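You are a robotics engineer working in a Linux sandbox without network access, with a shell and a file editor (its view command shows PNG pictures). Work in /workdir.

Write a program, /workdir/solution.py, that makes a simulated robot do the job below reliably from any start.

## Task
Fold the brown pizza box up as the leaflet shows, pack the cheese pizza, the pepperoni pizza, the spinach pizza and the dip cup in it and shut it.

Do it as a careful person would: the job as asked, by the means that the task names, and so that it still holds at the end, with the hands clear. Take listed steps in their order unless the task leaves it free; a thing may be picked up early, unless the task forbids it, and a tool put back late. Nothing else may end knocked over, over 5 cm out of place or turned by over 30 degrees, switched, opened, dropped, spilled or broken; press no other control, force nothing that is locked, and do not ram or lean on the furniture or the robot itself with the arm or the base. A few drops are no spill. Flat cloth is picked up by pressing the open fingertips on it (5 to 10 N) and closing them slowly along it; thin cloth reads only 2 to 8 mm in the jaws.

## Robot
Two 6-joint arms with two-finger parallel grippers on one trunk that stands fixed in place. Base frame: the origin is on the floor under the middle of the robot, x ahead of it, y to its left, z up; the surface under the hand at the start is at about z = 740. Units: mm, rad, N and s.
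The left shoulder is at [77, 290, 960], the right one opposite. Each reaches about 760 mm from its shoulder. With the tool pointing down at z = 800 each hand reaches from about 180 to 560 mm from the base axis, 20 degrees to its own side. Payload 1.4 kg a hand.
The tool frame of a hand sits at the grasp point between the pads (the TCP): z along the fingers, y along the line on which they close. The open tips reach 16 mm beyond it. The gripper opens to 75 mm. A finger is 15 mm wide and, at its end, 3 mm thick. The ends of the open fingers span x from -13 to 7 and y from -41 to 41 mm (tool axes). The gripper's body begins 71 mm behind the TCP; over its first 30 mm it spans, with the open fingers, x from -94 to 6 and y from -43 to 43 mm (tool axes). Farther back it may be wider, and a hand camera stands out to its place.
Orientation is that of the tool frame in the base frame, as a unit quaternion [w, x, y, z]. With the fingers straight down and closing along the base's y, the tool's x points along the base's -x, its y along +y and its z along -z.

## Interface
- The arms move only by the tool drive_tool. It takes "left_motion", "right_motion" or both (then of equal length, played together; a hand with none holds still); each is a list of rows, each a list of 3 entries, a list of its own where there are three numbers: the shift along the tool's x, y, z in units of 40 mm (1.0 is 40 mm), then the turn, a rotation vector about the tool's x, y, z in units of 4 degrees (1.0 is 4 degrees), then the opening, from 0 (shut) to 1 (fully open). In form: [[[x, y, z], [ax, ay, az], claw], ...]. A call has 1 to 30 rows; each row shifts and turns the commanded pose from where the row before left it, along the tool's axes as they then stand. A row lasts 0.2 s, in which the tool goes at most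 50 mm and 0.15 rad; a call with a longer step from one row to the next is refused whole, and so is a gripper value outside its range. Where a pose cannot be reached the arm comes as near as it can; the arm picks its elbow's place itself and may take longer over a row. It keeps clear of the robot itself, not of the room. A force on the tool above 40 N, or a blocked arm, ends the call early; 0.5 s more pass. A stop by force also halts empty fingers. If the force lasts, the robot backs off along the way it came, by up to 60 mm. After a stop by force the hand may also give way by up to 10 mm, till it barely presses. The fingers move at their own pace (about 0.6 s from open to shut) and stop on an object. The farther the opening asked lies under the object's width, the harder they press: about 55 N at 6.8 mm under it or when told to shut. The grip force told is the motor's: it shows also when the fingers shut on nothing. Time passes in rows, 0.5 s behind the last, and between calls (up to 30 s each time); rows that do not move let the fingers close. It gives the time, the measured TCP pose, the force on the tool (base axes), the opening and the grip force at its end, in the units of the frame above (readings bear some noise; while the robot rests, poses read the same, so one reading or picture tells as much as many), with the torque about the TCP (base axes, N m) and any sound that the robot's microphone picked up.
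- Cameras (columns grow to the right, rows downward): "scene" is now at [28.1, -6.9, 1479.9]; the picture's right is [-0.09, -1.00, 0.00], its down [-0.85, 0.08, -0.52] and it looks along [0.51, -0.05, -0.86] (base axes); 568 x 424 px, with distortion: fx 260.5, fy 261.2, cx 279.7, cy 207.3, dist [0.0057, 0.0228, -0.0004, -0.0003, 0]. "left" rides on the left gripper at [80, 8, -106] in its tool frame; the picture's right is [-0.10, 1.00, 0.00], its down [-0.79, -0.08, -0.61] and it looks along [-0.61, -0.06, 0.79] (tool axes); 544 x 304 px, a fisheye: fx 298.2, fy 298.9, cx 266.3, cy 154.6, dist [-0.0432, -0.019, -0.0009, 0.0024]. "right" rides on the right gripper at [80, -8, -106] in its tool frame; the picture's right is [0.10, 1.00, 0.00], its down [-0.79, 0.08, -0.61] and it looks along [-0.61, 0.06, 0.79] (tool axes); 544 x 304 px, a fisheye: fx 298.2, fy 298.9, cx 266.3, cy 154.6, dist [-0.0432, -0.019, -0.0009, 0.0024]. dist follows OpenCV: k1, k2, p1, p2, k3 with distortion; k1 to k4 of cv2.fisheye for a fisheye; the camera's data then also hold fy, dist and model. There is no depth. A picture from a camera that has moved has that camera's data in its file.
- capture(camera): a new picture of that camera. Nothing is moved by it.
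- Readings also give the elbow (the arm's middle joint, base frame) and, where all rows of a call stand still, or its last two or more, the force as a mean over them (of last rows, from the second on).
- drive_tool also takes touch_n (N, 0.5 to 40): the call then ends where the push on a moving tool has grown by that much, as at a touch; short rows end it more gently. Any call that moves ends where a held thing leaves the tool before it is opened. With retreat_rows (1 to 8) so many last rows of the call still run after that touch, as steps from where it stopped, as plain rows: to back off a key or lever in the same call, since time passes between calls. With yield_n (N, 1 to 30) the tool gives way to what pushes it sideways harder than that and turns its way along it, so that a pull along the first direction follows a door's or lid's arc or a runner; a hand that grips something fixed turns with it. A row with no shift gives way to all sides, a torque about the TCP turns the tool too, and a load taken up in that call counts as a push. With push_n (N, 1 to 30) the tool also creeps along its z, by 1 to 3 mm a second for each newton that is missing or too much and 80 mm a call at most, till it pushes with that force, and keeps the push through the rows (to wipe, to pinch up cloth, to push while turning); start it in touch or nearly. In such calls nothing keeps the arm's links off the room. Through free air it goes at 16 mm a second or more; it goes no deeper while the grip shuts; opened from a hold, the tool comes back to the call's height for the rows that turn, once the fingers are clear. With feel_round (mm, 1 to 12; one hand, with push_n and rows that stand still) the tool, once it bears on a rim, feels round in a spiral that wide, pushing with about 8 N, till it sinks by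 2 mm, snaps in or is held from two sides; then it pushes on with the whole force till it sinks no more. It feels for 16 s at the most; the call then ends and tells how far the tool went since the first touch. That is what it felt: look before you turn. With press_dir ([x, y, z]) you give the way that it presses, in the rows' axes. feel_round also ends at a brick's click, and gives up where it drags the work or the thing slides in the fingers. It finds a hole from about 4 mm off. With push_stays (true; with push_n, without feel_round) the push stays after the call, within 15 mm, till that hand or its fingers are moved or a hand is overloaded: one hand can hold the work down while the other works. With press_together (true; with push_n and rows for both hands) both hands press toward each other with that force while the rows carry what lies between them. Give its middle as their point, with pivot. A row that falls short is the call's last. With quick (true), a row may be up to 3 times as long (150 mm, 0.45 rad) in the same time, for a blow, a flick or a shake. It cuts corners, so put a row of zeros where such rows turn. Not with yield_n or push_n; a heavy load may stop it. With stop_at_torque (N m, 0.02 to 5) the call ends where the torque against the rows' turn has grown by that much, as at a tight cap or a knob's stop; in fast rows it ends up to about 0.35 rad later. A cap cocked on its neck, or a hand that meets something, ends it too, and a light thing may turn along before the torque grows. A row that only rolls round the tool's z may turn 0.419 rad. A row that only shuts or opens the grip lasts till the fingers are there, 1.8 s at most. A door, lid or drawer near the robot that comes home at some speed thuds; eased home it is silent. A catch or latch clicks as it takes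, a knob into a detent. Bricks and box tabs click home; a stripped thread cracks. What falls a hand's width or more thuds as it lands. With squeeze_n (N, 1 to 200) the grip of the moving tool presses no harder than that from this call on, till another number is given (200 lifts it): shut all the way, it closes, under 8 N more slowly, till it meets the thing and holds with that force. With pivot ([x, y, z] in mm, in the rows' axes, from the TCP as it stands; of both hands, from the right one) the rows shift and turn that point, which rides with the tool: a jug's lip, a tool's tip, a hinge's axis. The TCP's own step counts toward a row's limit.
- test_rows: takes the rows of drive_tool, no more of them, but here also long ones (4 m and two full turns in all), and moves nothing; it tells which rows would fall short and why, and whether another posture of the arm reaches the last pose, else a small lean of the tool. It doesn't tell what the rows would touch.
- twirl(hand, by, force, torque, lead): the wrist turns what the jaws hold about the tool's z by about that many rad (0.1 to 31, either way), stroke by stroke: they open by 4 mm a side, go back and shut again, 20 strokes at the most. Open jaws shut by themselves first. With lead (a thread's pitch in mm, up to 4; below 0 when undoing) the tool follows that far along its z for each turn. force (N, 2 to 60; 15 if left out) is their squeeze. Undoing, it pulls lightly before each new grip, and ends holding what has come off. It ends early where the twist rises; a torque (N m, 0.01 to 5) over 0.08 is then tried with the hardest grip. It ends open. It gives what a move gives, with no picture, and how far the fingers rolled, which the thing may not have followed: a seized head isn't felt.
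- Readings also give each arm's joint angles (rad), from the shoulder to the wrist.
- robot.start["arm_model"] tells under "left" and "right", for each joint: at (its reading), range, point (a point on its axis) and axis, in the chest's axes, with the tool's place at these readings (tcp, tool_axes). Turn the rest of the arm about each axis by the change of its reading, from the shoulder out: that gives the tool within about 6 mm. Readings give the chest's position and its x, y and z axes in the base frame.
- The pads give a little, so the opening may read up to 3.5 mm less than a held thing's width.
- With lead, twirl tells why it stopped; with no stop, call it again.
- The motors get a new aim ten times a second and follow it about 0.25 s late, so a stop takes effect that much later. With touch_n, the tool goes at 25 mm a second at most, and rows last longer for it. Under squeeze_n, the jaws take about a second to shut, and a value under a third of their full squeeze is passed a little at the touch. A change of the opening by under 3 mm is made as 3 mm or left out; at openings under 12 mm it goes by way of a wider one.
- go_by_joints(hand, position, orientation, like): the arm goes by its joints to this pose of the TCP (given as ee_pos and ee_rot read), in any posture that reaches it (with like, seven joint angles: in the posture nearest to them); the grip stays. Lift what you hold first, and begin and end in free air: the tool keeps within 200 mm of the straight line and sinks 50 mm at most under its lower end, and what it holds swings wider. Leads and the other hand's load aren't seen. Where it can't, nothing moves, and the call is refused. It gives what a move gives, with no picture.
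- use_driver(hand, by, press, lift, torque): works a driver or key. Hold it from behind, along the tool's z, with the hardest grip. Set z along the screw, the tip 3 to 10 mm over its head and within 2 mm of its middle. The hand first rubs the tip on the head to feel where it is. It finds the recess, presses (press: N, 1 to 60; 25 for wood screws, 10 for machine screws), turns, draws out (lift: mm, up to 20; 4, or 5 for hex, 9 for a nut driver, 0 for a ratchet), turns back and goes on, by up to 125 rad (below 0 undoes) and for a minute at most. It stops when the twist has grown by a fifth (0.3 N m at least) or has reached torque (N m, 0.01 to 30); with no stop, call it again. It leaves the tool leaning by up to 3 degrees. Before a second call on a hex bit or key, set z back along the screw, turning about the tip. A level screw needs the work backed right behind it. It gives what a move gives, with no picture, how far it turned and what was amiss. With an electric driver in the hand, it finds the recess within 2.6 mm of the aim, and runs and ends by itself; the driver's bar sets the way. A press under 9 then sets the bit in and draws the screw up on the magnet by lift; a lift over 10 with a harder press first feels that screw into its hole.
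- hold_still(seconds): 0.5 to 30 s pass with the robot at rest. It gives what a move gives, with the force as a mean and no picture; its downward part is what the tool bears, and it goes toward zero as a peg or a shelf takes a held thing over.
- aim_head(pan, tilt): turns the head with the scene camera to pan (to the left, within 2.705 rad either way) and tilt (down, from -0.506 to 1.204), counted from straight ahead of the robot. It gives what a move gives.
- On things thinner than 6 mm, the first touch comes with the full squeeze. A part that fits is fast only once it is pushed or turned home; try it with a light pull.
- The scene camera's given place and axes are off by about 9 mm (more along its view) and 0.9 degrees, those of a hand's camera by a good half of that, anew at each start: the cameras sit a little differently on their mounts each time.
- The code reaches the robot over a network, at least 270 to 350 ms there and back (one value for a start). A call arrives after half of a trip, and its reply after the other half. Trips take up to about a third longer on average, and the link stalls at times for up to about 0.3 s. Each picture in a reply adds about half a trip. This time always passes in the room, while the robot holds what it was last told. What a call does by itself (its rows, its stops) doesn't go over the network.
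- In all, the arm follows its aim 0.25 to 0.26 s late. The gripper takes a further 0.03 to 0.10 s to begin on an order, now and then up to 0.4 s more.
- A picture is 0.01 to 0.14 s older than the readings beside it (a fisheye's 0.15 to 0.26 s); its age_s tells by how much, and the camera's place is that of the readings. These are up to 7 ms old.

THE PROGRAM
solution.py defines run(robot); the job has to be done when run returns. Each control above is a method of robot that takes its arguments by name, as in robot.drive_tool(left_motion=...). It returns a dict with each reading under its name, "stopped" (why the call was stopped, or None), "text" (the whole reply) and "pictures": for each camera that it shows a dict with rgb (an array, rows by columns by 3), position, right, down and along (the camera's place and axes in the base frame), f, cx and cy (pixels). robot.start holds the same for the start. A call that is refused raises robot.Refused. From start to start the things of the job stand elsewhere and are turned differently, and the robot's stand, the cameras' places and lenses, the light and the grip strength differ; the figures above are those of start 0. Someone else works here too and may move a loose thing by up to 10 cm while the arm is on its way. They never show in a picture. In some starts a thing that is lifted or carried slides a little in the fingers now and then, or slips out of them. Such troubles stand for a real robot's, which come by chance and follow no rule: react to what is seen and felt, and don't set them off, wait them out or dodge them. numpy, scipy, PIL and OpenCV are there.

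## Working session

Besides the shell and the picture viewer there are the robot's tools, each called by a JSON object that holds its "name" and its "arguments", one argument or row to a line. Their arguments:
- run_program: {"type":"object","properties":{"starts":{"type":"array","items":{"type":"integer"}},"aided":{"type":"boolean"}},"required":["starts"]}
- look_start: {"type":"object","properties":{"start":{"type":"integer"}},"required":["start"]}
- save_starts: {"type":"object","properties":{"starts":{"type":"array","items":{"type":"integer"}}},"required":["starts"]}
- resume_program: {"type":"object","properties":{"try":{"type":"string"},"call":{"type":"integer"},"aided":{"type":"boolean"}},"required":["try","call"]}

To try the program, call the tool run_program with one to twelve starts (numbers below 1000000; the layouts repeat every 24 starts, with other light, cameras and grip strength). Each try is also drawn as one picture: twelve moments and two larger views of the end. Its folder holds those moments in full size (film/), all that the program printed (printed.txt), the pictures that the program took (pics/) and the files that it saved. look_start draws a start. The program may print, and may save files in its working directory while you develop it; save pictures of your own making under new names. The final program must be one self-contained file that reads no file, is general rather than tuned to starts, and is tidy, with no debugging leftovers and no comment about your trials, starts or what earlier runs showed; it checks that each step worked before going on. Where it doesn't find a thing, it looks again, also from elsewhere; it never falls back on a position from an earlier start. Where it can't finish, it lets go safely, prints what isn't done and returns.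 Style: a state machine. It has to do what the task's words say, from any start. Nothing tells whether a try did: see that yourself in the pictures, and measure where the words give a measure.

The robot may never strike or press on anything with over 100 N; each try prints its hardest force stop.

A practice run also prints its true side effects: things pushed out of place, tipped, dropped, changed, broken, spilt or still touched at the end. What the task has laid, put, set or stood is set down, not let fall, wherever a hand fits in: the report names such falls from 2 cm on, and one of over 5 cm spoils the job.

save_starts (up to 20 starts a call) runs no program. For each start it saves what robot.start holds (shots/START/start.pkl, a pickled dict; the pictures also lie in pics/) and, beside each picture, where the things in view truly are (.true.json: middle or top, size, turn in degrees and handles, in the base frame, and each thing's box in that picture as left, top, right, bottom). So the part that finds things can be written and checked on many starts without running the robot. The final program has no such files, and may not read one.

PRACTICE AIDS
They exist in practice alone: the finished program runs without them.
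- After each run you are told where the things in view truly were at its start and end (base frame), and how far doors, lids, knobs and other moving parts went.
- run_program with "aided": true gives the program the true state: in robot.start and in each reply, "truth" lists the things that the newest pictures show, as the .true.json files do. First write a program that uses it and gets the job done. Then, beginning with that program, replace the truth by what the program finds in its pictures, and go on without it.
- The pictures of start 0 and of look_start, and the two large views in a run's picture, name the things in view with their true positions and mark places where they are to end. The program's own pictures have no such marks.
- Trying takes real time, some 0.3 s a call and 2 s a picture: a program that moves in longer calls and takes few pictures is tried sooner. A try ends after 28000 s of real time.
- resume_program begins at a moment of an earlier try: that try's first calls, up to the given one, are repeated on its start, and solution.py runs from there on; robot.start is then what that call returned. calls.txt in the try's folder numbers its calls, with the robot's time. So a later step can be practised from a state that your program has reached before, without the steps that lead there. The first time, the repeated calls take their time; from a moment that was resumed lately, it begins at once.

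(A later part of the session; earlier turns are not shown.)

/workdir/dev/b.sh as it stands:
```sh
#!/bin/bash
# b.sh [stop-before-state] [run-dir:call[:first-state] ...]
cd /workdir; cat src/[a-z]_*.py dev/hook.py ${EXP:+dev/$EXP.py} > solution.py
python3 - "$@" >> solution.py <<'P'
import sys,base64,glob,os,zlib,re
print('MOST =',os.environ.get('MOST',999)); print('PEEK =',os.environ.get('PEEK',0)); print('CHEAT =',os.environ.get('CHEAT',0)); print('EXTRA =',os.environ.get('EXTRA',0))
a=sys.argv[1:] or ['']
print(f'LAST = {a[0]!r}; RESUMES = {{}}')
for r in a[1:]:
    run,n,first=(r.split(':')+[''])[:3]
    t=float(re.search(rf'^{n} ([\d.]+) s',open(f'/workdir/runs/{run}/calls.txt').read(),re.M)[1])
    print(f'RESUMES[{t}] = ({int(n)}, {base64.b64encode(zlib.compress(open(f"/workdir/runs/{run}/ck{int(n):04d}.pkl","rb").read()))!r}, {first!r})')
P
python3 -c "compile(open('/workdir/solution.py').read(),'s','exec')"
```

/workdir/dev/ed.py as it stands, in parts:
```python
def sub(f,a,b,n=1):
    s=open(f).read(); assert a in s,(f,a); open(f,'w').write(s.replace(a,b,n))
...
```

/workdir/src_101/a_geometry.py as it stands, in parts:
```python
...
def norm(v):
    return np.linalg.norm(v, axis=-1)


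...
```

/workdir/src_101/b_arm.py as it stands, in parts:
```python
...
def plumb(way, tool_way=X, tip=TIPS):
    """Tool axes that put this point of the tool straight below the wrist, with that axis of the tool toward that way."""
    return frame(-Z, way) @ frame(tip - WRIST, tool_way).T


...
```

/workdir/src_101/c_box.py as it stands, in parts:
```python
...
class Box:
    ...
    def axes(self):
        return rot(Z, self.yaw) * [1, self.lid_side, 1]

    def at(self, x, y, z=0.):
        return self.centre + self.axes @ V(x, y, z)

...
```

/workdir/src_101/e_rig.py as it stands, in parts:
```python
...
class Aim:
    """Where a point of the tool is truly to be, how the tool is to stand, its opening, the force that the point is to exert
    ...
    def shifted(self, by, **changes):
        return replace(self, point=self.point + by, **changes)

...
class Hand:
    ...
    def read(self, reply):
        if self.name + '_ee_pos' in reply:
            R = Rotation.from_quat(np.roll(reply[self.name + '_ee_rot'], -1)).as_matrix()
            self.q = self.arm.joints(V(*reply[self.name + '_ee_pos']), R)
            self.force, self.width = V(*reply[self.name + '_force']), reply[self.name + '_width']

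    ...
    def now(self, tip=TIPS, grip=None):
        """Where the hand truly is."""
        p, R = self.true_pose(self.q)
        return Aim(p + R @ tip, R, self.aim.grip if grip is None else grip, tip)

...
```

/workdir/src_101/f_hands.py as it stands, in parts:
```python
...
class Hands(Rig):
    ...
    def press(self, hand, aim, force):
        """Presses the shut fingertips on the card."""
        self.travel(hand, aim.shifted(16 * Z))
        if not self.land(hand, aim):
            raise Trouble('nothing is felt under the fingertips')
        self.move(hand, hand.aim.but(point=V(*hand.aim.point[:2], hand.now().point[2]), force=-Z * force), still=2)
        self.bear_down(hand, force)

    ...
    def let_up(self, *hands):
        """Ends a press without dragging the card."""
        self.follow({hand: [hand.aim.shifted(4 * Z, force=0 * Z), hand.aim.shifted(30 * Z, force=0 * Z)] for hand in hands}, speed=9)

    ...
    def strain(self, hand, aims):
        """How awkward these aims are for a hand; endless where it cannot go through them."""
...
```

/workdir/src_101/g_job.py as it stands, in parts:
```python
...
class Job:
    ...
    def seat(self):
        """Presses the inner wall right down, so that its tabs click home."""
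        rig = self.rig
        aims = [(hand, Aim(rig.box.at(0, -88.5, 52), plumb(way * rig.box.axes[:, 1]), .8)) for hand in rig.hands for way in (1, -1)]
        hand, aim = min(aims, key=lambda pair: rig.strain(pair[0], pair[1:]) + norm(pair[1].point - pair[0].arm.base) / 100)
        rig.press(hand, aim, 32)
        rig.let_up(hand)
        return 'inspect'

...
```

```bash
cd /workdir; tr() { awk -F'[# ]' -v a=$2 -v b=$3 '$2>=a && $2<=b' runs/101_start$1/detail.txt | grep -E " (land|bend) $4 " | sed 's/\[ */[/g; s/  */ /g' | cut -c1-130 | head -${5:-12}; }; for a in "7219 126 163 r 14" "7219 221 256 r 14" "7219 256 290 r 14" "7211 69 101 r" "7211 177 217 r" "7213 108 143 r" "7220 88 127 l 16" "7220 148 180 l 16" "7202 68 108 r 14"; do echo == $a; tr $a; done
```

```text
== 7219 126 163 r 14
#137 land r aim [148. 0.1 5. ] off [-0.9 -1.6 3.8] f [0. 0. 0.] load [0.4 1.2 -3.6] F [-1.2 -0.1 2.1] w 75.0 
#138 land r aim [148. 0.1 -1. ] off [-0.7 -1.2 3.7] f [0. 0. 0.] load [0.5 1. -3.2] F [-1.9 -0.3 2.7] w 75.0 
#139 land r aim [148. 0.1 -2.7] off [-0.7 -1.3 3.7] f [0. 0. 0.] load [0.5 1.1 -3.3] F [-2.3 -0.1 3.4] w 75.0 
#140 land r aim [148. 0.1 -4.4] off [-0.7 -1.3 5.1] f [0. 0. 0.] load [0.6 1.4 -4.7] F [-5.7 -0.6 5.2] w 74.9 
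#141 bend r aim [148. 0. 0.4] off [-1.4 -1.8 -0.2] f [0. 0. -7.] load [0.3 0.5 -6.5] F [-4.4 0.4 5.4] w 74.9 
#142 bend r aim [140. 0. 0.4] off [-6.5 1.8 -3. ] f [-18.9 7.1 -7. ] load [-17.5 5.2 -1.7] F [14.6 -6.1 9.6] w 75.0 
#143 bend r aim [151.4 0. 18.5] off [0.1 2.3 4. ] f [0. 0. 0.] load [-0.1 -0.1 -3.1] F [-10.5 -0.5 0.8] w 75.0 
#144 bend r aim [151.8 0. 0.4] off [-4.7 -1.3 1.3] f [0. 0. -7.] load [1.2 0.7 -9.4] F [-5.6 -0.1 7.5] w 74.8 
#145 bend r aim [139.4 0. 0.4] off [-4.1 4.3 1.1] f [-12. 4.5 -7. ] load [-11.3 2.9 -6.7] F [8.8 -2.2 11.6] w 75.0 
#146 bend r aim [128.6 0. 23.7] off [-36.3 8.8 4.1] f [-9.4 3.8 7.1] load [0.6 0.5 0.9] F [9.1 -0.6 -2.6] w 75.0 
#147 bend r aim [103.2 0. 37.7] off [-27.9 9.2 1.5] f [-6.9 3.4 3.1] load [1. 0. -2.] F [7.5 0.2 -0.3] w 56.2 
#148 bend r aim [103.2 0. 37.7] off [-3.8 1.7 -0.9] f [0. 0. 0.] load [1. -1. 1.] F [5.5 1.7 -1.6] w 56.2 
== 7219 221 256 r 14
#229 land r aim [148. 0. 5.] off [-0.5 1.7 2.9] f [0. 0. 0.] load [0.5 -0.1 -1.8] F [0.2 -0.1 2. ] w 75.0 
#230 land r aim [148. 0. -1.] off [-0.2 1.5 2.8] f [0. 0. 0.] load [0.5 0.1 -2.1] F [-0.8 0.2 1.7] w 75.0 
#231 land r aim [148. 0. -2.7] off [-0.6 1.5 2.6] f [0. 0. 0.] load [0.9 0. -1.4] F [-4.2 -1.1 2.2] w 75.0 
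#232 land r aim [148. 0. -4.4] off [-0.4 1.3 3.4] f [0. 0. 0.] load [0.7 0.3 -2.7] F [-2.1 -0.9 4. ] w 75.0 
#233 land r aim [148. 0. -6.1] off [-0.2 1.9 4.7] f [0. 0. 0.] load [0.8 0.5 -4.2] F [-5.5 -2.2 6.7] w 74.8 
#234 bend r aim [148. 0. -1.2] off [-0.4 1.2 -0.2] f [0. 0. -7.] load [0. -0.5 -6.7] F [6.7 0.7 7.9] w 74.8 
#235 bend r aim [140. 0. -1.2] off [-11.5 6.8 -1.8] f [-18.9 6.6 -7. ] load [-16.3 2.9 -2.2] F [17. -3.4 7.8] w 75.0 
#236 bend r aim [151.5 0. 16.9] off [0.1 2.2 1.9] f [0. 0. 0.] load [0.1 -0.6 -0.9] F [-9. -1.5 1.5] w 75.0 
#237 bend r aim [151.9 0. -1.2] off [-3.7 -0.5 -0.5] f [0. 0. -7.] load [0.8 -0.2 -5.4] F [-1.1 -0.5 7.9] w 74.8 
#238 bend r aim [139.4 0. -1.2] off [-2.9 4.9 -0.8] f [-12. 4.2 -7. ] load [-11.4 1.5 -3. ] F [5.2 -3.8 11.3] w 75.0 
#239 bend r aim [128.7 0. 22.1] off [-36.7 11.9 4.8] f [-9.4 3.6 7.1] load [0.6 -0.3 3.5] F [3. 0.2 -2.5] w 75.0 
#240 bend r aim [103.2 0. 36.1] off [-29.7 10.8 1.5] f [-6.9 3.5 3.1] load [1.1 -0.7 1.1] F [6.2 1.7 -1.6] w 56.0 
#241 bend r aim [103.2 0. 36.1] off [-3.3 2. -1.7] f [0. 0. 0.] load [1.2 -1.1 1.8] F [-1.3 0.2 -0.9] w 56.0 
== 7219 256 290 r 14
#266 land r aim [148. -30. 5.] off [-1.2 0.1 2.3] f [0. 0. 0.] load [0.1 0.5 -3.2] F [-0.3 -0.4 1.6] w 75.0 
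#267 land r aim [148. -30. -1.] off [-1.1 0.4 2.6] f [0. 0. 0.] load [0.2 0.5 -3.2] F [-2.8 -0.8 2. ] w 75.0 
#268 land r aim [148. -30. -2.7] off [-1.5 0.5 2.7] f [0. 0. 0.] load [0.5 0.5 -3.4] F [-5.2 -0.7 1.3] w 75.0 
#269 land r aim [148. -30. -4.4] off [-1. 0.4 3.4] f [0. 0. 0.] load [0.3 0.7 -4.1] F [-5.5 0.1 3.1] w 75.0 
#270 land r aim [148. -30. -6.1] off [-0.8 0.2 4.7] f [0. 0. 0.] load [0.4 1.1 -5.9] F [-5.9 -0.4 6.6] w 74.8 
#271 bend r aim [148. -29.9 -1.3] off [-1.3 0.3 -0.4] f [0. 0. -7.] load [-0.3 -0.4 -6.3] F [4.6 0.7 9.1] w 74.8 
#272 bend r aim [140. -29.9 -1.3] off [-10.2 4.4 -2.5] f [-22.5 5.2 -7. ] load [-21.1 2.1 -1.5] F [20. -3.8 9.2] w 75.0 
#273 bend r aim [151.5 -29.9 16.9] off [-1.4 1.9 1.5] f [0. 0. 0.] load [0.3 -0.5 -0.6] F [-7.8 -0.7 1.4] w 75.0 
#274 bend r aim [151.9 -29.9 -1.3] off [-3.5 -1.6 -0.5] f [0. 0. -7.] load [0.6 0.4 -6.6] F [-5.6 -2. 7.2] w 74.8 
#275 bend r aim [139.4 -29.9 -1.3] off [-2.9 2.9 -1.8] f [-12. 2.8 -7. ] load [-11.8 1. -4.2] F [7.6 -2.3 9.8] w 75.0 
#276 bend r aim [128.7 -29.9 22. ] off [-6.1 4.2 0.7] f [-9.4 2.4 7.1] load [-7.6 0.9 6.1] F [11.6 -2.4 -2.3] w 75.0 
#277 bend r aim [103.2 -29.9 36. ] off [-7.2 4.2 0.2] f [-6.9 2.2 3.1] load [-5. 0.6 2.2] F [9.8 -1. -1.1] w 57.0 
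#278 bend r aim [89.3 -29.9 35.9] off [-7.6 3.7 -0.5] f [-6.9 2.6 0.5] load [-5.1 0.9 0.8] F [9. -1.7 1.6] w 38.8 
#279 bend r aim [79.3 -29.9 31.2] off [-13.1 3.6 -2.6] f [-6.9 3. -2.9] load [-4.3 0.6 -0.1] F [4.4 -2.1 0.9] w 34.1 
== 7211 69 101 r
#76 land r aim [147.9 -29.9 5. ] off [-1.7 -2.7 0.9] f [0. 0. 0.] load [0.6 1.1 -1.1] F [-8.1 -1.9 1.2] w 74.5 
#77 land r aim [147.9 -29.9 -1. ] off [-1.3 -2. 1.9] f [0. 0. 0.] load [1. 1.1 -1.7] F [-10.2 -3.4 4.2] w 74.4 
#78 land r aim [147.9 -29.9 -2.7] off [-1.1 -2.1 3.4] f [0. 0. 0.] load [1.3 1.5 -3.7] F [1.8 0.6 5.3] w 74.4 
#79 bend r aim [148. -29.9 0.1] off [-2.6 -2.3 -0.7] f [0. 0. -7.] load [0.4 0.6 -7.3] F [0.1 -0. 7.7] w 74.4 
#80 bend r aim [140. -29.9 0.1] off [-12. 2.3 -3.9] f [-22.5 6.4 -7. ] load [-20.6 3.8 -0.4] F [9.1 -6. 11.6] w 75.0 
#81 bend r aim [151.4 -29.9 18.3] off [0.4 1.6 2.2] f [0. 0. 0.] load [-0.3 -0.2 -2.6] F [-9.5 -1.7 0.7] w 74.5 
#82 bend r aim [151.8 -29.9 0.1] off [-7. -2.3 -0.5] f [0. 0. -7.] load [1.4 0.6 -8. ] F [-7.4 -1.7 6.3] w 74.3 
#83 bend r aim [139.4 -29.9 0.1] off [-4.9 1.9 -1.9] f [-12. 3.4 -7. ] load [-11.8 1.9 -4.1] F [10.2 -3.1 9.2] w 75.0 
#84 bend r aim [128.6 -29.9 23.4] off [-31.9 7.6 1.9] f [-9.4 2.8 7.1] load [0.1 0. 3. ] F [7.7 0.4 -1.5] w 74.5 
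#85 bend r aim [103.2 -29.9 37.4] off [-28.6 7. -0.9] f [-6.9 2.5 3.1] load [0.5 -0.9 2.1] F [6.9 1.1 -2. ] w 57.5 
#86 bend r aim [103.2 -29.9 37.4] off [-4.7 1. -0.9] f [0. 0. 0.] load [1.3 -0.6 0.7] F [0.7 -0. -1.4] w 57.5 
== 7211 177 217 r
#187 land r aim [148. -59.9 5. ] off [-1.2 -2.4 3.2] f [0. 0. 0.] load [0.6 0.7 -4.7] F [-1.2 -0.3 2.6] w 75.0 
#188 land r aim [148. -59.9 -1. ] off [-1.2 -2.6 1.8] f [0. 0. 0.] load [0.3 0.7 -2.7] F [-0.8 -0.1 3.1] w 75.0 
#189 land r aim [148. -59.9 -2.7] off [-0.9 -2.9 2.4] f [0. 0. 0.] load [0.4 0.9 -3.5] F [-0.9 0.1 2. ] w 75.0 
#190 land r aim [148. -59.9 -4.4] off [-0.8 -2.3 3.3] f [0. 0. 0.] load [0.4 0.7 -4.8] F [3.4 1.4 8.8] w 74.9 
#191 bend r aim [148. -59.9 -1. ] off [-1.5 -3.6 -0.2] f [0. 0. -7.] load [-0.9 0.6 -6.3] F [6.3 2. 8.8] w 74.9 
#192 bend r aim [140. -59.9 -1. ] off [-12.8 -3. -3.3] f [-18.9 -2.2 -7. ] load [-16.6 -2.1 -3.7] F [11.3 1.9 10.9] w 75.0 
#193 bend r aim [151.5 -59.9 17.2] off [0.6 0.2 1.1] f [0. 0. 0.] load [0.2 0. -1.3] F [-8.8 -1.9 0.7] w 75.0 
#194 bend r aim [151.9 -59.9 -1. ] off [-6. -1.2 -0.1] f [0. 0. -7.] load [0.6 -0.1 -7.3] F [4.2 0.5 9.4] w 74.8 
#195 bend r aim [139.4 -59.9 -1. ] off [-6.6 -1.1 -2.9] f [-12. -1.4 -7. ] load [-11.3 -1.6 -3.5] F [9.5 1.9 10. ] w 75.0 
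#196 bend r aim [128.7 -59.9 22.4] off [-9.5 -2.2 -2.5] f [-9.4 -1.1 7.1] load [-7. -0.9 9.9] F [11.4 3.2 -2.1] w 75.0 
#197 bend r aim [103.3 -59.9 36.4] off [-8.9 -2.6 -2.6] f [-6.9 -1. 3.1] load [-5.1 -0.7 6.1] F [5.9 0.2 -2.6] w 56.8 
#198 bend r aim [89.3 -59.9 36.2] off [-2.7 -2.1 -2.3] f [-6.9 -1.1 0.5] load [-6.9 -0.8 4. ] F [10. 0.3 -2.4] w 37.0 
== 7213 108 143 r
#118 land r aim [147.9 0.1 5. ] off [0.6 -1.9 0.2] f [0. 0. 0.] load [-0.2 0.7 0.1] F [-8.9 -1.8 1.7] w 74.5 
#119 land r aim [147.9 0.1 -1. ] off [0.2 -1.9 1.5] f [0. 0. 0.] load [0.6 1.1 -1.8] F [-9.4 -4. 3.7] w 74.5 
#120 land r aim [147.9 0.1 -2.7] off [0.3 -1.6 3.2] f [0. 0. 0.] load [0.7 1.2 -2.9] F [5.8 -0.5 6.5] w 74.5 
#121 bend r aim [147.9 0.1 0.2] off [-0.8 -2.1 -0.2] f [0. 0. -7.] load [-0.1 0.5 -6.1] F [7.3 -0.3 8.5] w 74.5 
#122 bend r aim [139.9 0.1 0.2] off [-10. 3.4 -3.8] f [-26.1 9.8 -7. ] load [-23.6 7. 1. ] F [10.6 -9.1 11.4] w 75.0 
#123 bend r aim [151.4 0.1 18.3] off [1.1 3.4 -0.9] f [0. 0. 0.] load [1.3 -0.9 0.8] F [3.9 0.9 -0.2] w 74.5 
#124 bend r aim [151.8 0.1 0.2] off [-4.9 0.9 1.6] f [0. 0. -7.] load [1.6 -0.1 -8.4] F [3.5 -0.3 11.7] w 74.1 
#125 bend r aim [139.3 0.1 0.2] off [-4.9 5.8 -0.8] f [-12. 4.5 -7. ] load [-11. 1.6 -2.4] F [10.4 -4. 12.8] w 75.0 
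#126 bend r aim [128.6 0.1 23.5] off [-33.8 10. 3.1] f [-9.4 3.8 7.1] load [1. 0.1 2.3] F [9.2 1.5 -1.9] w 74.5 
#127 bend r aim [103.2 0.1 37.5] off [-27.4 10.3 0.8] f [-6.9 3.4 3.1] load [1. -1.2 2. ] F [8.3 0.9 -2. ] w 54.6 
#128 bend r aim [103.2 0.1 37.5] off [-4.1 1.2 -0.6] f [0. 0. 0.] load [1.1 -0.7 0.5] F [4.2 0.4 -0.7] w 54.6 
== 7220 88 127 l 16
#99 land l aim [147.9 -60. 5. ] off [-1.1 -1.6 3.4] f [0. 0. 0.] load [0.2 0.9 -2.6] F [-0.2 -0.2 2.6] w 75.0 
#100 land l aim [147.9 -60. -1. ] off [-1. -1.7 1.1] f [0. 0. 0.] load [0.2 0.6 -0.7] F [-8. -2.6 1.8] w 75.0 
#101 land l aim [147.9 -60. -2.7] off [-1. -1.2 1.6] f [0. 0. 0.] load [0.3 0.6 -0.9] F [-7.9 -1.1 0.5] w 75.0 
#102 land l aim [147.9 -60. -4.4] off [-1.1 -0.9 2.4] f [0. 0. 0.] load [0.5 0.6 -1.5] F [-7.9 -1.4 2.6] w 74.9 
#103 land l aim [147.9 -60. -6.1] off [-0.5 -2. 3.7] f [0. 0. 0.] load [0.6 1.4 -4.1] F [-4.5 -1.6 5. ] w 74.9 
#104 land l aim [147.9 -60. -7.8] off [-0.6 -1.9 5.2] f [0. 0. 0.] load [1. 1.8 -6.2] F [-5.1 -2. 6.2] w 74.9 
#105 bend l aim [147.9 -60. -1.7] off [-1.7 -1.1 -0.1] f [0. 0. -7.] load [-0. 0.2 -7. ] F [5.8 0.8 9.8] w 74.8 
#106 bend l aim [139.9 -60. -1.7] off [-10.4 4.4 -2.7] f [-22.5 7.7 -7. ] load [-20.8 4.6 -1. ] F [18.1 -3.5 9.5] w 75.0 
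#107 bend l aim [151.3 -60. 16.5] off [-0.6 1.5 3.9] f [0. 0. 0.] load [0. -0.1 -3.2] F [-9.1 -1.8 0.5] w 75.0 
#108 bend l aim [151.7 -60. -1.7] off [-4.6 -0.9 2.3] f [0. 0. -7.] load [1.1 0.5 -9.5] F [-0.4 1. 8.1] w 74.8 
#109 bend l aim [139.3 -60. -1.7] off [-0.1 3.5 0.1] f [-12. 4.1 -7. ] load [-12.6 2.5 -5.6] F [10.7 -2.8 10.2] w 75.0 
#110 bend l aim [128.5 -60. 21.6] off [-34.2 7.9 2.9] f [-9.4 3.4 7.1] load [-0.1 0.1 2.6] F [6.2 1.4 -2.7] w 75.0 
#111 bend l aim [103.1 -60. 35.6] off [-25.6 6.8 0.2] f [-6.9 3. 3.1] load [0.4 0.2 0.1] F [7.3 2.4 -3.1] w 56.0 
#112 bend l aim [103.1 -60. 35.6] off [-2.3 0.8 -3. ] f [0. 0. 0.] load [0.3 -1. 3.1] F [5.6 2.2 -1.3] w 56.0 
== 7220 148 180 l 16
#158 land l aim [148. -60. 5.] off [0.4 -2.3 3.2] f [0. 0. 0.] load [0.4 1.6 -4.3] F [-0.9 -0.2 2.3] w 75.0 
#159 land l aim [148. -60. -1.] off [0.4 -1.7 3.3] f [0. 0. 0.] load [0.5 1.4 -4. ] F [-1.1 0.1 2.6] w 75.0 
#160 land l aim [148. -60. -2.7] off [-0.3 -1.3 2.5] f [0. 0. 0.] load [0.5 0.9 -2.4] F [-8.5 -2.6 1.4] w 75.0 
#161 land l aim [148. -60. -4.4] off [-0.3 -1.2 3.7] f [0. 0. 0.] load [0.7 1.2 -3.7] F [-5.7 -2.3 3.4] w 75.0 
#162 land l aim [148. -60. -6.1] off [0. -2.2 4.9] f [0. 0. 0.] load [0.9 2. -6.6] F [-8.8 -3. 7.2] w 74.8 
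#163 bend l aim [147.9 -60. -1. ] off [-0.9 -2.1 -0.4] f [0. 0. -7.] load [0.4 0.8 -7.3] F [-6.8 -2.2 6.5] w 74.9 
#164 bend l aim [139.9 -60. -1. ] off [-9.1 4.7 -2.8] f [-26.1 8.9 -7. ] load [-24. 5.5 1. ] F [21.1 -6.5 12.4] w 75.1 
#165 bend l aim [66.3 -44.1 42.5] off [0. 0. 0.] f [0. 0. 0.] load [0. 0. 0.] F [-1.7 -1.7 -0.8] w 75.0 
== 7202 68 108 r 14
#78 land r aim [147.9 -59.9 5. ] off [-0.4 -1.5 2.4] f [0. 0. 0.] load [-0.1 0.7 -0.9] F [-0.3 0.4 2. ] w 74.8 
#79 land r aim [147.9 -59.9 -1. ] off [-0.6 -1.2 2.4] f [0. 0. 0.] load [-0.2 0.5 -0.4] F [0. 0.3 2.2] w 74.8 
#80 land r aim [147.9 -59.9 -2.7] off [-0.6 -1.8 3.4] f [0. 0. 0.] load [-0.1 1. -2.1] F [-7. 0.3 4.2] w 74.8 
#81 land r aim [147.9 -59.9 -4.4] off [-0.5 -1. 4.6] f [0. 0. 0.] load [-0. 0.9 -2.7] F [-5.4 -1.5 5.9] w 74.8 
#82 bend r aim [147.9 -59.9 0. ] off [-1.1 -1. -0.4] f [0. 0. -7.] load [-0.4 -0.3 -4.7] F [5.3 0.7 8.8] w 74.6 
#83 bend r aim [139.9 -59.9 0. ] off [-6.3 1.9 -3.3] f [-22.5 5.1 -7. ] load [-21.8 2.1 2.4] F [19.1 -4.1 10.3] w 75.0 
#84 bend r aim [151.4 -59.9 18.2] off [0.2 1.6 2. ] f [0. 0. 0.] load [0.3 -0. -2.2] F [-10.1 -0.8 0.9] w 74.8 
#85 bend r aim [151.7 -59.9 0. ] off [-4.5 -1.6 0. ] f [0. 0. -7.] load [0.3 0.2 -6.7] F [5.3 -0.5 8.2] w 74.6 
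#86 bend r aim [139.3 -59.9 0. ] off [-0.2 1.7 -1.5] f [-12. 2.7 -7. ] load [-12.6 1.1 -2.4] F [11.6 -2.7 8.9] w 75.0 
#87 bend r aim [128.5 -59.9 23.3] off [-1. 2.3 0. ] f [-9.4 2.3 7.1] load [-9. 1.1 8.6] F [11.1 -3.4 -3.1] w 75.0 
#88 bend r aim [103.1 -59.9 37.3] off [-4.3 1.8 1. ] f [-6.9 2. 3.1] load [-5.8 1.7 0.5] F [10. -2. 2.6] w 57.4 
#89 bend r aim [89.1 -59.9 37.2] off [-6.8 2. -0.7] f [-6.9 2.2 0.5] load [-5. 1.8 -1.6] F [8.2 -2.8 2.9] w 39.4 
#90 bend r aim [79.2 -59.9 32.5] off [-11.3 1.9 -4. ] f [-6.9 2.4 -2.9] load [-5.2 -0.1 2. ] F [9.1 -1.1 2.2] w 34.0 
#91 bend r aim [74. -59.9 29. ] off [-7.8 1.7 -2.2] f [-6.5 2.4 -5.2] load [-5. 0.9 -2.8] F [7.3 -0.7 5.2] w 34.0 
```

```bash
cd /workdir; cat dev/ed.py; python3 - <<'E'
exec(open('/workdir/dev/ed.py').read())
sub(G,'''        """Presses the inner wall right down, so that its tabs click home."""
        rig = self.rig
        aims = [(hand, Aim(rig.box.at(0, -88.5, 52), plumb(way * rig.box.axes[:, 1]), .8)) for hand in rig.hands for way in (1, -1)]
        hand, aim = min(aims, key=lambda pair: rig.strain(pair[0], pair[1:]) + norm(pair[1].point - pair[0].arm.base) / 100)
        rig.press(hand, aim, 32)
        rig.let_up(hand)
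''','''        """Presses the inner wall right down, so that its tabs click home. A second press makes up for what the first was off by."""
        rig, inward = self.rig, self.rig.box.axes[:, 1]
        aims = [(hand, Aim(rig.box.at(0, -88.5, 52), plumb(way * inward), .8)) for hand in rig.hands for way in (1, -1)]
        hand, aim = min(aims, key=lambda pair: rig.strain(pair[0], pair[1:]) + norm(pair[1].point - pair[0].arm.base) / 100)
        for _ in range(2):
            rig.press(hand, aim, 32)
            aim = aim.shifted((aim.point - hand.now().point) @ inward * inward)
            rig.let_up(hand)
''')
E
MOST=2 dev/b.sh '' 101_start7211:371 101_start7215:324 101_start7221:325 101_start7220:391 101_start7219:448; cat src/f_pack.py
```

```text
def sub(f,a,b,n=1):
    s=open(f).read(); assert a in s,(f,a); open(f,'w').write(s.replace(a,b,n))
def cut(f,a,b,new):
    s=open(f).read(); i=s.index(a); j=s.index(b,i) if b else len(s); open(f,'w').write(s[:i]+new+s[j:])
P='/workdir/src/f_pack.py'
A,B,C,D,W,E,F,G=(f'/workdir/src/{n}.py' for n in 'a_geometry b_arm c_box d_vision d_wares e_rig f_hands g_job'.split())


class Packer(Hands):
    """Also carries the things into the box and shuts it."""
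    HOLD = 9.                                           # how high over its foot a thing is held
    AFAR, NEAR = V(24, 0, -68), V(0, 0, -30)            # from where it is looked at before, in tool axes

    def things_in(self, view):
        """The foot of each thing that a view shows on the table, on a board or in the box, but not in another one's place there."""
        feet = {}
        for thing, tops in sightings(view).items():
            for top in tops[::-1]:
                taken = any(other is not thing and self.box.holds(foot) and norm((top - foot)[:2]) < 38
                            for other, foot in self.feet.items())
                if top[0] > self.table_edge - 60 and self.before_leaflet(top) > -10 and not taken:
                    ground = TABLE + (CARD if self.box.holds(top) else BOARD)
                    feet[thing] = view.on_level(top, ground + thing.level) - thing.level * Z
        return feet

    def seek(self, thing):
        """Looks for a thing with the hands' cameras: where it was last seen, in the box and all over the table."""
        spots = [(hand, V(x, y * hand.arm.side, TABLE))
                 for x, y in ((420, 90), (480, 330), (380, 470), (620, 420), (500, 620), (580, 200)) for hand in self.hands]
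        last = self.feet.get(thing, self.box.centre)
        for hand, spot in [(self.hands[int(last[1] < 0)], last), *spots]:
            self.park(self.other(hand))
            aims = sorted(self.viewpoints(hand, [spot], (330,))[0], key=lambda aim: (aim.R @ hand.mount[1])[2, 2])
            aim = next((aim for aim in aims[:12] if self.route(hand, aim)[2] > 5), None)
            feet = self.things_in(self.look_from(hand, aim)) if aim else {}
            if thing in feet:
                return feet[thing]
        raise Trouble(f'the {thing.name} is not found')

    def side_grips(self, hand, middles, tilt, grip, obstacles):
        """The cost and the aim of the best way to hold something at one of these middles by its sides, with the tool tilted so."""
        turns = np.arange(-105, 106, 15)
        headings = np.degrees(np.arctan2(*(middles - hand.arm.base).T[1::-1]))[:, None] + turns
        R = rot(Z, headings) @ rot(Y, -tilt) @ frame(-Z, -X)
        q, gaps = hand.joints(middles[:, None], R, PADS), []
        for shift in (0, 35 * Z, 70 * Z, 8 * Z + R @ self.AFAR):
            above = hand.joints(middles[:, None] + shift, R, PADS)
            gaps.append(self.clearance(hand, np.nan_to_num(above), grip, obstacles))
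        gaps = np.min(gaps, 0)
        costs = np.maximum(16 - gaps, 0) / 3 + np.maximum(15 - slack(q), 0) / 6 + (turns / 70) ** 2
        costs = np.where((gaps > 1) & (slack(q) > 2), costs, np.inf)
        return [(row.min(), Aim(middle, axes[row.argmin()], grip, PADS)) for row, middle, axes in zip(costs, middles, R)]

    def plan_transfer(self, thing, foot, tilts=(0, 12, 22, 30, 36, 42, 47, 51, 54)):
        """The best hand with its aims for taking a thing up and for setting it down in a free corner of the box."""
        obstacles, best = self.obstacles(), (np.inf,)
        spots = [self.box.at(x, y, CARD) for x in (-41, 41) for y in (-37, 41)]
        spots = np.array([spot for spot in spots if all(norm(spot - other) > 58 for other in self.feet.values())]).reshape(-1, 3)
        for hand, tilt in itertools.product(self.hands, tilts):
            (cost, pick), = self.side_grips(hand, foot[None] + self.HOLD * Z, tilt, 1., obstacles)
            if cost < np.inf:
                for more, place in self.side_grips(hand, spots + (self.HOLD + 2) * Z, tilt, (thing.width + 9) / 75, obstacles):
                    more += 3 * ((place.point - self.box.centre)[1] * hand.arm.side < 0)
                    best = min(best, (cost + more + (tilt / 25) ** 2, hand, pick, place, tilt), key=lambda option: option[0])
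        if best[0] == np.inf:
            raise NoRoom(f'the {thing.name} cannot be taken into the box')
        say('transfer', thing.name, round(best[0], 1), best[1].name, best[4], (best[3].point - self.box.centre) @ self.box.axes, best[2].R[:, 0].round(2), best[3].R[:, 0].round(2))
        return best[1:4]

    def approach(self, thing, foot):
        """Brings a hand right before the thing, with a look from afar and one from there. Gives the plan for it."""
        for _ in range(4):
            hand, pick, place = self.plan_transfer(thing, foot)
            self.park(self.other(hand))
            view = self.look_from(hand, pick.shifted(pick.R @ self.AFAR + 8 * Z))
            expected = foot + thing.level * Z
            seen = (locate(view, thing, top) for top in (*sightings(view, expected[2] - TABLE, 2)[thing][:3], expected))
            before, foot = foot, next((spot for spot in seen if spot is not None), None)
            if foot is None:
                raise Trouble(f'the {thing.name} is not found')
            say('seen', thing.name, foot, 'moved', norm(before - foot), truly(thing))
            pick = pick.but(point=foot + self.HOLD * Z)
            near = pick.shifted(pick.R @ self.NEAR + 8 * Z)
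            if norm(foot - before) < 30 and min(slack(hand.command(aim)) for aim in (pick, near)) > 0:
                shift = drift(view, self.look_from(hand, near), foot + thing.level * Z)
                if shift is not None:
                    foot = foot + shift
                    if min(slack(hand.command(aim.shifted(shift))) for aim in (pick, near)) > -1:
                        return hand, pick.shifted(shift), place
        raise Trouble(f'the {thing.name} does not stay in place')

    def take(self, hand, thing, pick):
        """Shuts the fingers gently on the thing."""
        self.move(hand, pick.shifted(-25 * pick.R[:, 2] + 4 * Z), speed=10)
        self.settle(hand, pick)
        peek(hand, 'width')
        for _ in range(4):
            width = hand.width
            self.move(hand, hand.aim.but(grip=0.), still=3, squeeze_n=3.2)
            if width - hand.width < 1 or abs(hand.width - thing.width + 1) < 2:
                break
        say('width', hand.width)
        peek(hand, 'width')
        if not -14 < hand.width - thing.width < 3:
            raise Trouble(f'the fingers have missed the {thing.name}')
        self.move(hand, hand.aim, still=2, squeeze_n=5)
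        say('width', hand.width)
        hand.cargo = thing

    def settle(self, hand, aim):
        """Goes to an aim, and makes up for what the arm falls short by."""
        self.move(hand, aim.shifted(4 * Z), speed=7, still=2)
        lag = aim.point + 4 * Z - hand.now(aim.tip).point
        self.move(hand, aim.shifted(np.clip(lag, -5, 5) * [.6, .6, 1]), speed=3, still=2)

    def set_down(self, hand, place):
        """Lowers the thing till it all but stands, lets it go and rises."""
        self.settle(hand, place.but(grip=0.))
        hand.cargo = None
        self.move(hand, hand.aim.but(grip=place.grip), still=4)
        self.move(hand, hand.aim.shifted(55 * Z), speed=10, squeeze_n=25)

    def transfer(self, thing, foot):
        self.feet.pop(thing, None)
        hand, pick, place = self.approach(thing, foot)
        self.take(hand, thing, pick)
        try:
            self.move(hand, hand.aim.shifted(20 * Z), speed=6)
            self.travel(hand, place.shifted(25 * Z, grip=0.))
            self.expect_box()
        except Trouble:
            if hand.width > thing.width - 20:
                self.travel(hand, pick.shifted(25 * Z, grip=0.))
                self.set_down(hand, pick)
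            raise
        if hand.width < thing.width - 20:
            raise Trouble(f'the {thing.name} has slipped out of the fingers')
        self.set_down(hand, place)
        self.feet[thing] = place.point - (self.HOLD + 2) * Z

    def slide(self, hand, aim, by):
        """Presses on a board at the aim and slides it so far. Gives the arguments that undo this."""
        self.press(hand, aim, 8)
        self.move(hand, hand.aim.shifted(by, force=4 * unit(by) - 8 * Z), speed=6, still=2)
        self.move(hand, hand.aim.but(point=hand.now().point, force=-8 * Z))
        self.let_up(hand)
        return hand, aim.shifted(by), -by

    def pull(self, hand, foot, spots, by):
        """Draws a board so far, by one of these spots in line with the thing at that place."""
        costs = norm(spots - foot - 100 * unit(by)) / 10 + np.where(cdist(spots, list(self.feet.values())).min(1) < 45, np.inf, 0)
        _, aim = self.stances(hand, spots, costs, self.obstacles(), limit=15)
        if aim is None:
            raise Trouble('no place to press on the board')
        return self.slide(hand, aim, by)

    def shut(self):
        """One hand lowers the lid. The other keeps the box from sliding, then pushes the flap in and guides it down.
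        Its fingers rub sideways on the flap meanwhile, so that it does not stick to them."""
        pusher, guide = self.hands[::self.box.lid_side]
        lid = Lid(self.box)
        way = [*np.linspace((max(lid.slope, 55), np.clip(lid.rest, 40, 60)), (113, 90), 10), *((slope, 90) for slope in range(116, 162, 3))]
        style = min(itertools.product((1, -1), (0, -12, 12)),
                    key=lambda style: self.strain(pusher, [lid.lower(*style, *mark) for mark in way[::4]]) + self.variety())
        aims, stop = [lid.lower(*style, *mark) for mark in way], lid.guide(197, 36, 0, 20)

        def together(guided, held):
            self.follow({guide: guided, pusher: [held.but(force=held.force - aim.force) for aim in guided]}, speed=4, still=2, squeeze_n=25)

        self.travel(guide, lid.guide(220, 36, 0, 20))
        self.travel(pusher, aims[0].shifted(130 * lid.out))
        self.expect_box()
        self.unsettle(5, 1.5)
        self.follow({pusher: [aims[0].shifted(15 * lid.out)], guide: [stop]})
        for part in (aims[:10], aims[10:]):
            self.follow({pusher: part, guide: [stop.but(force=-aim.force * [1, 1, 0]) for aim in part]}, speed=8, still=2, squeeze_n=25)
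            peek(guide, 'upright', 0)
        for _ in range(5):
            say('slope', V(*lid.felt_by(pusher)))
            if pusher.force[2] > 20:
                raise Trouble('the lid does not go down')
            if (short := 161 - lid.felt_by(pusher)[1]) > 1.5:
                self.move(pusher, pusher.aim.shifted(-.8 * short * Z), speed=3, still=2)
        held, slid = pusher.aim, lid.felt_by(pusher)[0]
        self.move(guide, lid.guide(212 - slid, 36, 0, 20), lid.guide(220 - slid, 64), speed=6, still=2)
        peek(guide, 'beside', 0); say('slope', V(*lid.felt_by(pusher)))
        together([lid.guide(204 - slid, 64), lid.guide(193 - slid, 61, 2), lid.guide(179 - slid, 56, 4)], held)
        for _ in range(2):
            lag = (lid.guide(179 - lid.felt_by(pusher)[0], 56).point - guide.now(stop.tip).point) @ lid.out
            together([guide.aim.shifted(np.clip(lag, -4, 6) * lid.out)], held)
        peek(guide, 'tuck', 0); say('slope', V(*lid.felt_by(pusher)))
        ramp = guide.aim
        for _ in range(10):
            if (slope := lid.felt_by(pusher)[1]) < 173:
                held = lid.lower(*style, min(slope + 17, 183))
                together([ramp.but(grip=.3)] * 3 + [ramp] * 3, held)
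                peek(guide, 'rub', 0); say('slope', V(*lid.felt_by(pusher)))
        together([ramp.shifted(4 * Z, force=0 * Z), ramp.shifted(4 * Z - 30 * lid.out, force=0 * Z)], held)
        peek(guide, 'free', 0); say('slope', V(*lid.felt_by(pusher)))
        self.wait(10)
        back = [lid.lower(*style, *mark).but(force=0 * Z) for mark in ((170, 90), *way[::-4])]
        self.move(pusher, *back, back[-1].shifted(60 * lid.out + 30 * Z), speed=8)
        self.let_up(guide)
        self.assume()
```

{"name": "resume_program", "arguments": {
  "try": "101_start7211",
  "call": 371,
  "aided": true
}}

```text
start 7211: the program ran to its end; ended at 1151 s after 18 calls; force stops 0; side effects: none; picture: runs/102_start7211/film.png
truly, at the start (base frame, mm): brown pizza box middle [413.0, -70.0, 741.0], turned 4.0 degrees; cheese pizza middle [599.0, 459.0, 760.0], turned 46.0 degrees; brown pizza box inside top [413.0, -68.0, 743.0], turned 4.0 degrees; pepperoni pizza middle [579.0, -386.0, 760.0], turned 114.0 degrees; spinach pizza middle [527.0, 529.0, 760.0], turned 126.0 degrees; dip cup middle [483.0, -358.0, 762.0], turned 74.0 degrees; brown pizza box left side middle [298.0, -77.0, 741.0], turned to 0.0 degrees (shut 90.0, open 0.0); brown pizza box left front ear middle [306.0, -200.0, 741.0], turned to -0.0 degrees (shut 90.0, open 0.0); brown pizza box front wall middle [421.0, -191.0, 741.0], turned to -0.0 degrees (shut 90.0, open 0.0); brown pizza box wall top middle [423.0, -218.0, 741.0], turned to -0.0 degrees (shut 90.0, open 0.0); brown pizza box inner wall middle [425.0, -245.0, 741.0], turned to 0.0 degrees (shut 90.0, open 0.0); brown pizza box left back ear middle [290.0, 42.0, 741.0], turned to 0.0 degrees (shut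 90.0, open 0.0); brown pizza box back wall middle [406.0, 50.0, 741.0], turned to -0.0 degrees (shut 90.0, open 0.0); brown pizza box right front ear middle [537.0, -185.0, 741.0], turned to -0.0 degrees (shut 90.0, open 0.0); brown pizza box right side middle [529.0, -63.0, 741.0], turned to 0.0 degrees (shut 90.0, open 0.0); serving board middle [563.0, 494.0, 746.0], turned 46.0 degrees
truly, at the end (base frame, mm): brown pizza box middle [386.0, -68.0, 742.0], turned 1.0 degrees; cheese pizza middle [599.0, 459.0, 760.0], turned 46.0 degrees; brown pizza box inside top [386.0, -66.0, 743.0], turned 1.0 degrees; pepperoni pizza middle [579.0, -386.0, 760.0], turned 114.0 degrees; spinach pizza middle [527.0, 529.0, 760.0], turned 126.0 degrees; dip cup middle [483.0, -358.0, 762.0], turned 74.0 degrees; serving board middle [563.0, 494.0, 746.0], turned 46.0 degrees; serving board middle [531.0, -372.0, 746.0], turned 74.0 degrees; brown pizza box lid flap middle [382.0, 279.0, 742.0], turned to 0.0 degrees (shut 90.0, open 0.0); brown pizza box wall top middle [388.0, -162.0, 789.0], turned to 91.2 degrees (shut 90.0, open 0.0); brown pizza box left front ear middle [325.0, -162.0, 765.0], turned to 89.6 degrees (shut 90.0, open 0.0); brown pizza box front wall middle [388.0, -165.0, 766.0], turned to 89.4 degrees (shut 90.0, open 0.0); brown pizza box left lid wing middle [277.0, 170.0, 742.0], turned to 0.0 degrees (shut 90.0, open 0.0); brown pizza box inner wall middle [388.0, -158.0, 766.0], turned to 88.0 degrees (shut 90.0, open 0.0); brown pizza box lid middle [383.0, 168.0, 741.0], turned to 0.0 degrees (shut 90.0, open 0.0)
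truly, parts that move: brown pizza box left side turns from 90 (shut) to 0 (open) degrees: 0 at the start, 0 to 152.9 on the way, 90.1 at the end; brown pizza box left front ear turns from 90 (shut) to 0 (open) degrees: -0 at the start, -52.9 to 149.1 on the way, 89.6 at the end; brown pizza box front wall turns from 90 (shut) to 0 (open) degrees: -0 at the start, -0 to 90.6 on the way, 89.4 at the end; brown pizza box wall top turns from 90 (shut) to 0 (open) degrees: -0 at the start, -0 to 98.3 on the way, 91.2 at the end; brown pizza box inner wall turns from 90 (shut) to 0 (open) degrees: 0 at the start, 0 to 110.8 on the way, 88 at the end; brown pizza box left back ear turns from 90 (shut) to 0 (open) degrees: 0 at the start, -52.8 to 0.1 on the way, -27.6 at the end; brown pizza box back wall turns from 90 (shut) to 0 (open) degrees: -0 at the start, -0 to -0 on the way, -0 at the end; brown pizza box right front ear turns from 90 (shut) to 0 (open) degrees: -0 at the start, -35.1 to 146.8 on the way, 89.6 at the end
```

{"name": "resume_program", "arguments": {
  "try": "101_start7215",
  "call": 324,
  "aided": true
}}

```text
start 7215: the program ran to its end; ended at 1008 s after 21 calls; force stops 0; side effects: none; picture: runs/103_start7215/film.png
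truly, at the start (base frame, mm): brown pizza box middle [383.0, -132.0, 741.0], turned 19.0 degrees; cheese pizza middle [348.0, 320.0, 760.0], turned -67.0 degrees; brown pizza box inside top [382.0, -131.0, 743.0], turned 19.0 degrees; pepperoni pizza middle [419.0, -471.0, 760.0], turned -163.0 degrees; spinach pizza middle [440.0, 360.0, 760.0], turned 13.0 degrees; dip cup middle [380.0, -564.0, 762.0], turned 157.0 degrees; brown pizza box left front ear middle [314.0, -286.0, 741.0], turned to -0.0 degrees (shut 90.0, open 0.0); brown pizza box front wall middle [423.0, -246.0, 741.0], turned to -0.0 degrees (shut 90.0, open 0.0); brown pizza box wall top middle [432.0, -272.0, 741.0], turned to -0.0 degrees (shut 90.0, open 0.0); brown pizza box left side middle [274.0, -171.0, 741.0], turned to 0.0 degrees (shut 90.0, open 0.0); brown pizza box inner wall middle [441.0, -297.0, 741.0], turned to 0.0 degrees (shut 90.0, open 0.0); brown pizza box lid middle [304.0, 91.0, 741.0], turned to 0.0 degrees (shut 90.0, open 0.0); brown pizza box left lid wing middle [204.0, 59.0, 741.0], turned to 0.0 degrees (shut 90.0, open 0.0); brown pizza box back wall middle [343.0, -18.0, 741.0], turned to -0.0 degrees (shut 90.0, open 0.0); brown pizza box left back ear middle [234.0, -57.0, 741.0], turned to 0.0 degrees (shut 90.0, open 0.0); brown pizza box right front ear middle [532.0, -209.0, 741.0], turned to -0.0 degrees (shut 90.0, open 0.0)
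truly, at the end (base frame, mm): brown pizza box middle [398.0, -144.0, 742.0], turned 0.0 degrees; cheese pizza middle [348.0, 320.0, 760.0], turned -67.0 degrees; brown pizza box inside top [398.0, -142.0, 743.0], turned 0.0 degrees; pepperoni pizza middle [419.0, -471.0, 760.0], turned -163.0 degrees; spinach pizza middle [440.0, 360.0, 760.0], turned 13.0 degrees; dip cup middle [380.0, -564.0, 762.0], turned 157.0 degrees; serving board middle [400.0, -518.0, 746.0], turned 157.0 degrees; serving board middle [394.0, 340.0, 746.0], turned -67.0 degrees; brown pizza box wall top middle [397.0, -237.0, 789.0], turned to 94.6 degrees (shut 90.0, open 0.0); brown pizza box left front ear middle [334.0, -237.0, 766.0], turned to 89.6 degrees (shut 90.0, open 0.0); brown pizza box front wall middle [397.0, -240.0, 766.0], turned to 89.4 degrees (shut 90.0, open 0.0); brown pizza box inner wall middle [397.0, -233.0, 765.0], turned to 84.5 degrees (shut 90.0, open 0.0); brown pizza box right front ear middle [458.0, -238.0, 765.0], turned to 89.6 degrees (shut 90.0, open 0.0); brown pizza box lid flap middle [401.0, 204.0, 742.0], turned to 0.0 degrees (shut 90.0, open 0.0); brown pizza box left side middle [306.0, -143.0, 766.0], turned to 89.8 degrees (shut 90.0, open 0.0)
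truly, parts that move: brown pizza box left front ear turns from 90 (shut) to 0 (open) degrees: -0 at the start, -25.8 to 148.6 on the way, 89.6 at the end; brown pizza box front wall turns from 90 (shut) to 0 (open) degrees: -0 at the start, -0 to 90.6 on the way, 89.4 at the end; brown pizza box wall top turns from 90 (shut) to 0 (open) degrees: -0 at the start, -0 to 98.7 on the way, 94.6 at the end; brown pizza box left side turns from 90 (shut) to 0 (open) degrees: 0 at the start, 0 to 145.4 on the way, 89.8 at the end; brown pizza box inner wall turns from 90 (shut) to 0 (open) degrees: 0 at the start, 0 to 111.4 on the way, 84.5 at the end; brown pizza box lid turns from 90 (shut) to 0 (open) degrees: 0 at the start, 0 to 0.1 on the way, 0 at the end; brown pizza box left lid wing turns from 90 (shut) to 0 (open) degrees: 0 at the start, 0 to 0 on the way, 0 at the end; brown pizza box back wall turns from 90 (shut) to 0 (open) degrees: -0 at the start, -0 to -0 on the way, -0 at the end
#331 heard: click, click
```

{"name": "resume_program", "arguments": {
  "try": "101_start7221",
  "call": 325,
  "aided": true
}}

```text
start 7221: the program ran to its end; ended at 1006 s after 20 calls; force stops 0; side effects: none; picture: runs/104_start7221/film.png
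truly, at the start (base frame, mm): brown pizza box middle [492.0, -14.0, 741.0], turned 167.0 degrees; cheese pizza middle [494.0, 420.0, 760.0], turned 104.0 degrees; brown pizza box inside top [492.0, -16.0, 743.0], turned 167.0 degrees; pepperoni pizza middle [419.0, -482.0, 760.0], turned -36.0 degrees; spinach pizza middle [397.0, 395.0, 760.0], turned -176.0 degrees; dip cup middle [516.0, -458.0, 762.0], turned -76.0 degrees; brown pizza box right back ear middle [353.0, -106.0, 741.0], turned to 0.0 degrees (shut 90.0, open 0.0); brown pizza box right lid wing middle [336.0, -224.0, 741.0], turned to 0.0 degrees (shut 90.0, open 0.0); brown pizza box right front ear middle [407.0, 131.0, 741.0], turned to -0.0 degrees (shut 90.0, open 0.0); brown pizza box right side middle [379.0, 12.0, 741.0], turned to 0.0 degrees (shut 90.0, open 0.0); brown pizza box back wall middle [465.0, -132.0, 741.0], turned to -0.0 degrees (shut 90.0, open 0.0); brown pizza box lid middle [440.0, -244.0, 741.0], turned to 0.0 degrees (shut 90.0, open 0.0); brown pizza box front wall middle [519.0, 104.0, 741.0], turned to -0.0 degrees (shut 90.0, open 0.0); brown pizza box wall top middle [525.0, 131.0, 741.0], turned to -0.0 degrees (shut 90.0, open 0.0); brown pizza box inner wall middle [531.0, 157.0, 741.0], turned to 0.0 degrees (shut 90.0, open 0.0); brown pizza box lid flap middle [415.0, -353.0, 741.0], turned to 0.0 degrees (shut 90.0, open 0.0)
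truly, at the end (base frame, mm): brown pizza box middle [376.0, 86.0, 742.0], turned 180.0 degrees; cheese pizza middle [494.0, 420.0, 760.0], turned 104.0 degrees; brown pizza box inside top [376.0, 85.0, 743.0], turned 180.0 degrees; pepperoni pizza middle [419.0, -482.0, 760.0], turned -36.0 degrees; spinach pizza middle [397.0, 395.0, 760.0], turned -176.0 degrees; dip cup middle [516.0, -458.0, 762.0], turned -76.0 degrees; serving board middle [468.0, -470.0, 746.0], turned -76.0 degrees; serving board middle [445.0, 407.0, 746.0], turned 104.0 degrees; brown pizza box lid flap middle [373.0, -261.0, 742.0], turned to 0.0 degrees (shut 90.0, open 0.0); brown pizza box wall top middle [377.0, 180.0, 789.0], turned to 94.3 degrees (shut 90.0, open 0.0); brown pizza box right front ear middle [315.0, 180.0, 765.0], turned to 89.6 degrees (shut 90.0, open 0.0); brown pizza box front wall middle [377.0, 183.0, 766.0], turned to 89.4 degrees (shut 90.0, open 0.0); brown pizza box inner wall middle [377.0, 176.0, 765.0], turned to 84.9 degrees (shut 90.0, open 0.0); brown pizza box left front ear middle [439.0, 179.0, 766.0], turned to 89.6 degrees (shut 90.0, open 0.0)
truly, parts that move: brown pizza box right back ear turns from 90 (shut) to 0 (open) degrees: 0 at the start, -59 to 0 on the way, -32.3 at the end; brown pizza box right lid wing turns from 90 (shut) to 0 (open) degrees: 0 at the start, 0 to 0.1 on the way, 0.1 at the end; brown pizza box right front ear turns from 90 (shut) to 0 (open) degrees: -0 at the start, -59 to 151.7 on the way, 89.6 at the end; brown pizza box right side turns from 90 (shut) to 0 (open) degrees: 0 at the start, 0 to 154.7 on the way, 91.5 at the end; brown pizza box back wall turns from 90 (shut) to 0 (open) degrees: -0 at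 the start, -0 to 0.1 on the way, -0 at the end; brown pizza box lid turns from 90 (shut) to 0 (open) degrees: 0 at the start, 0 to 0.1 on the way, 0 at the end; brown pizza box front wall turns from 90 (shut) to 0 (open) degrees: -0 at the start, -0 to 90.6 on the way, 89.4 at the end; brown pizza box wall top turns from 90 (shut) to 0 (open) degrees: -0 at the start, -0 to 97.7 on the way, 94.3 at the end
```

```bash
cd /workdir; python3 - <<'E'
exec(open('/workdir/dev/ed.py').read())
sub(G,'aim = aim.shifted((aim.point - hand.now().point) @ inward * inward)','aim = aim.shifted(.6 * (aim.point - hand.now().point) @ inward * inward)')
E
dev/clean.sh; grep -nE 'say\(|peek\(|measured\(|traceback|truly\(|pickle|open\(' solution.py; cp solution.py clean_105.py; rm -rf src_101; cp -r src src_105
```

```text
undefined []
unused ['run'] []
2240 lines; >140: 0  >150: 0 max 140
```

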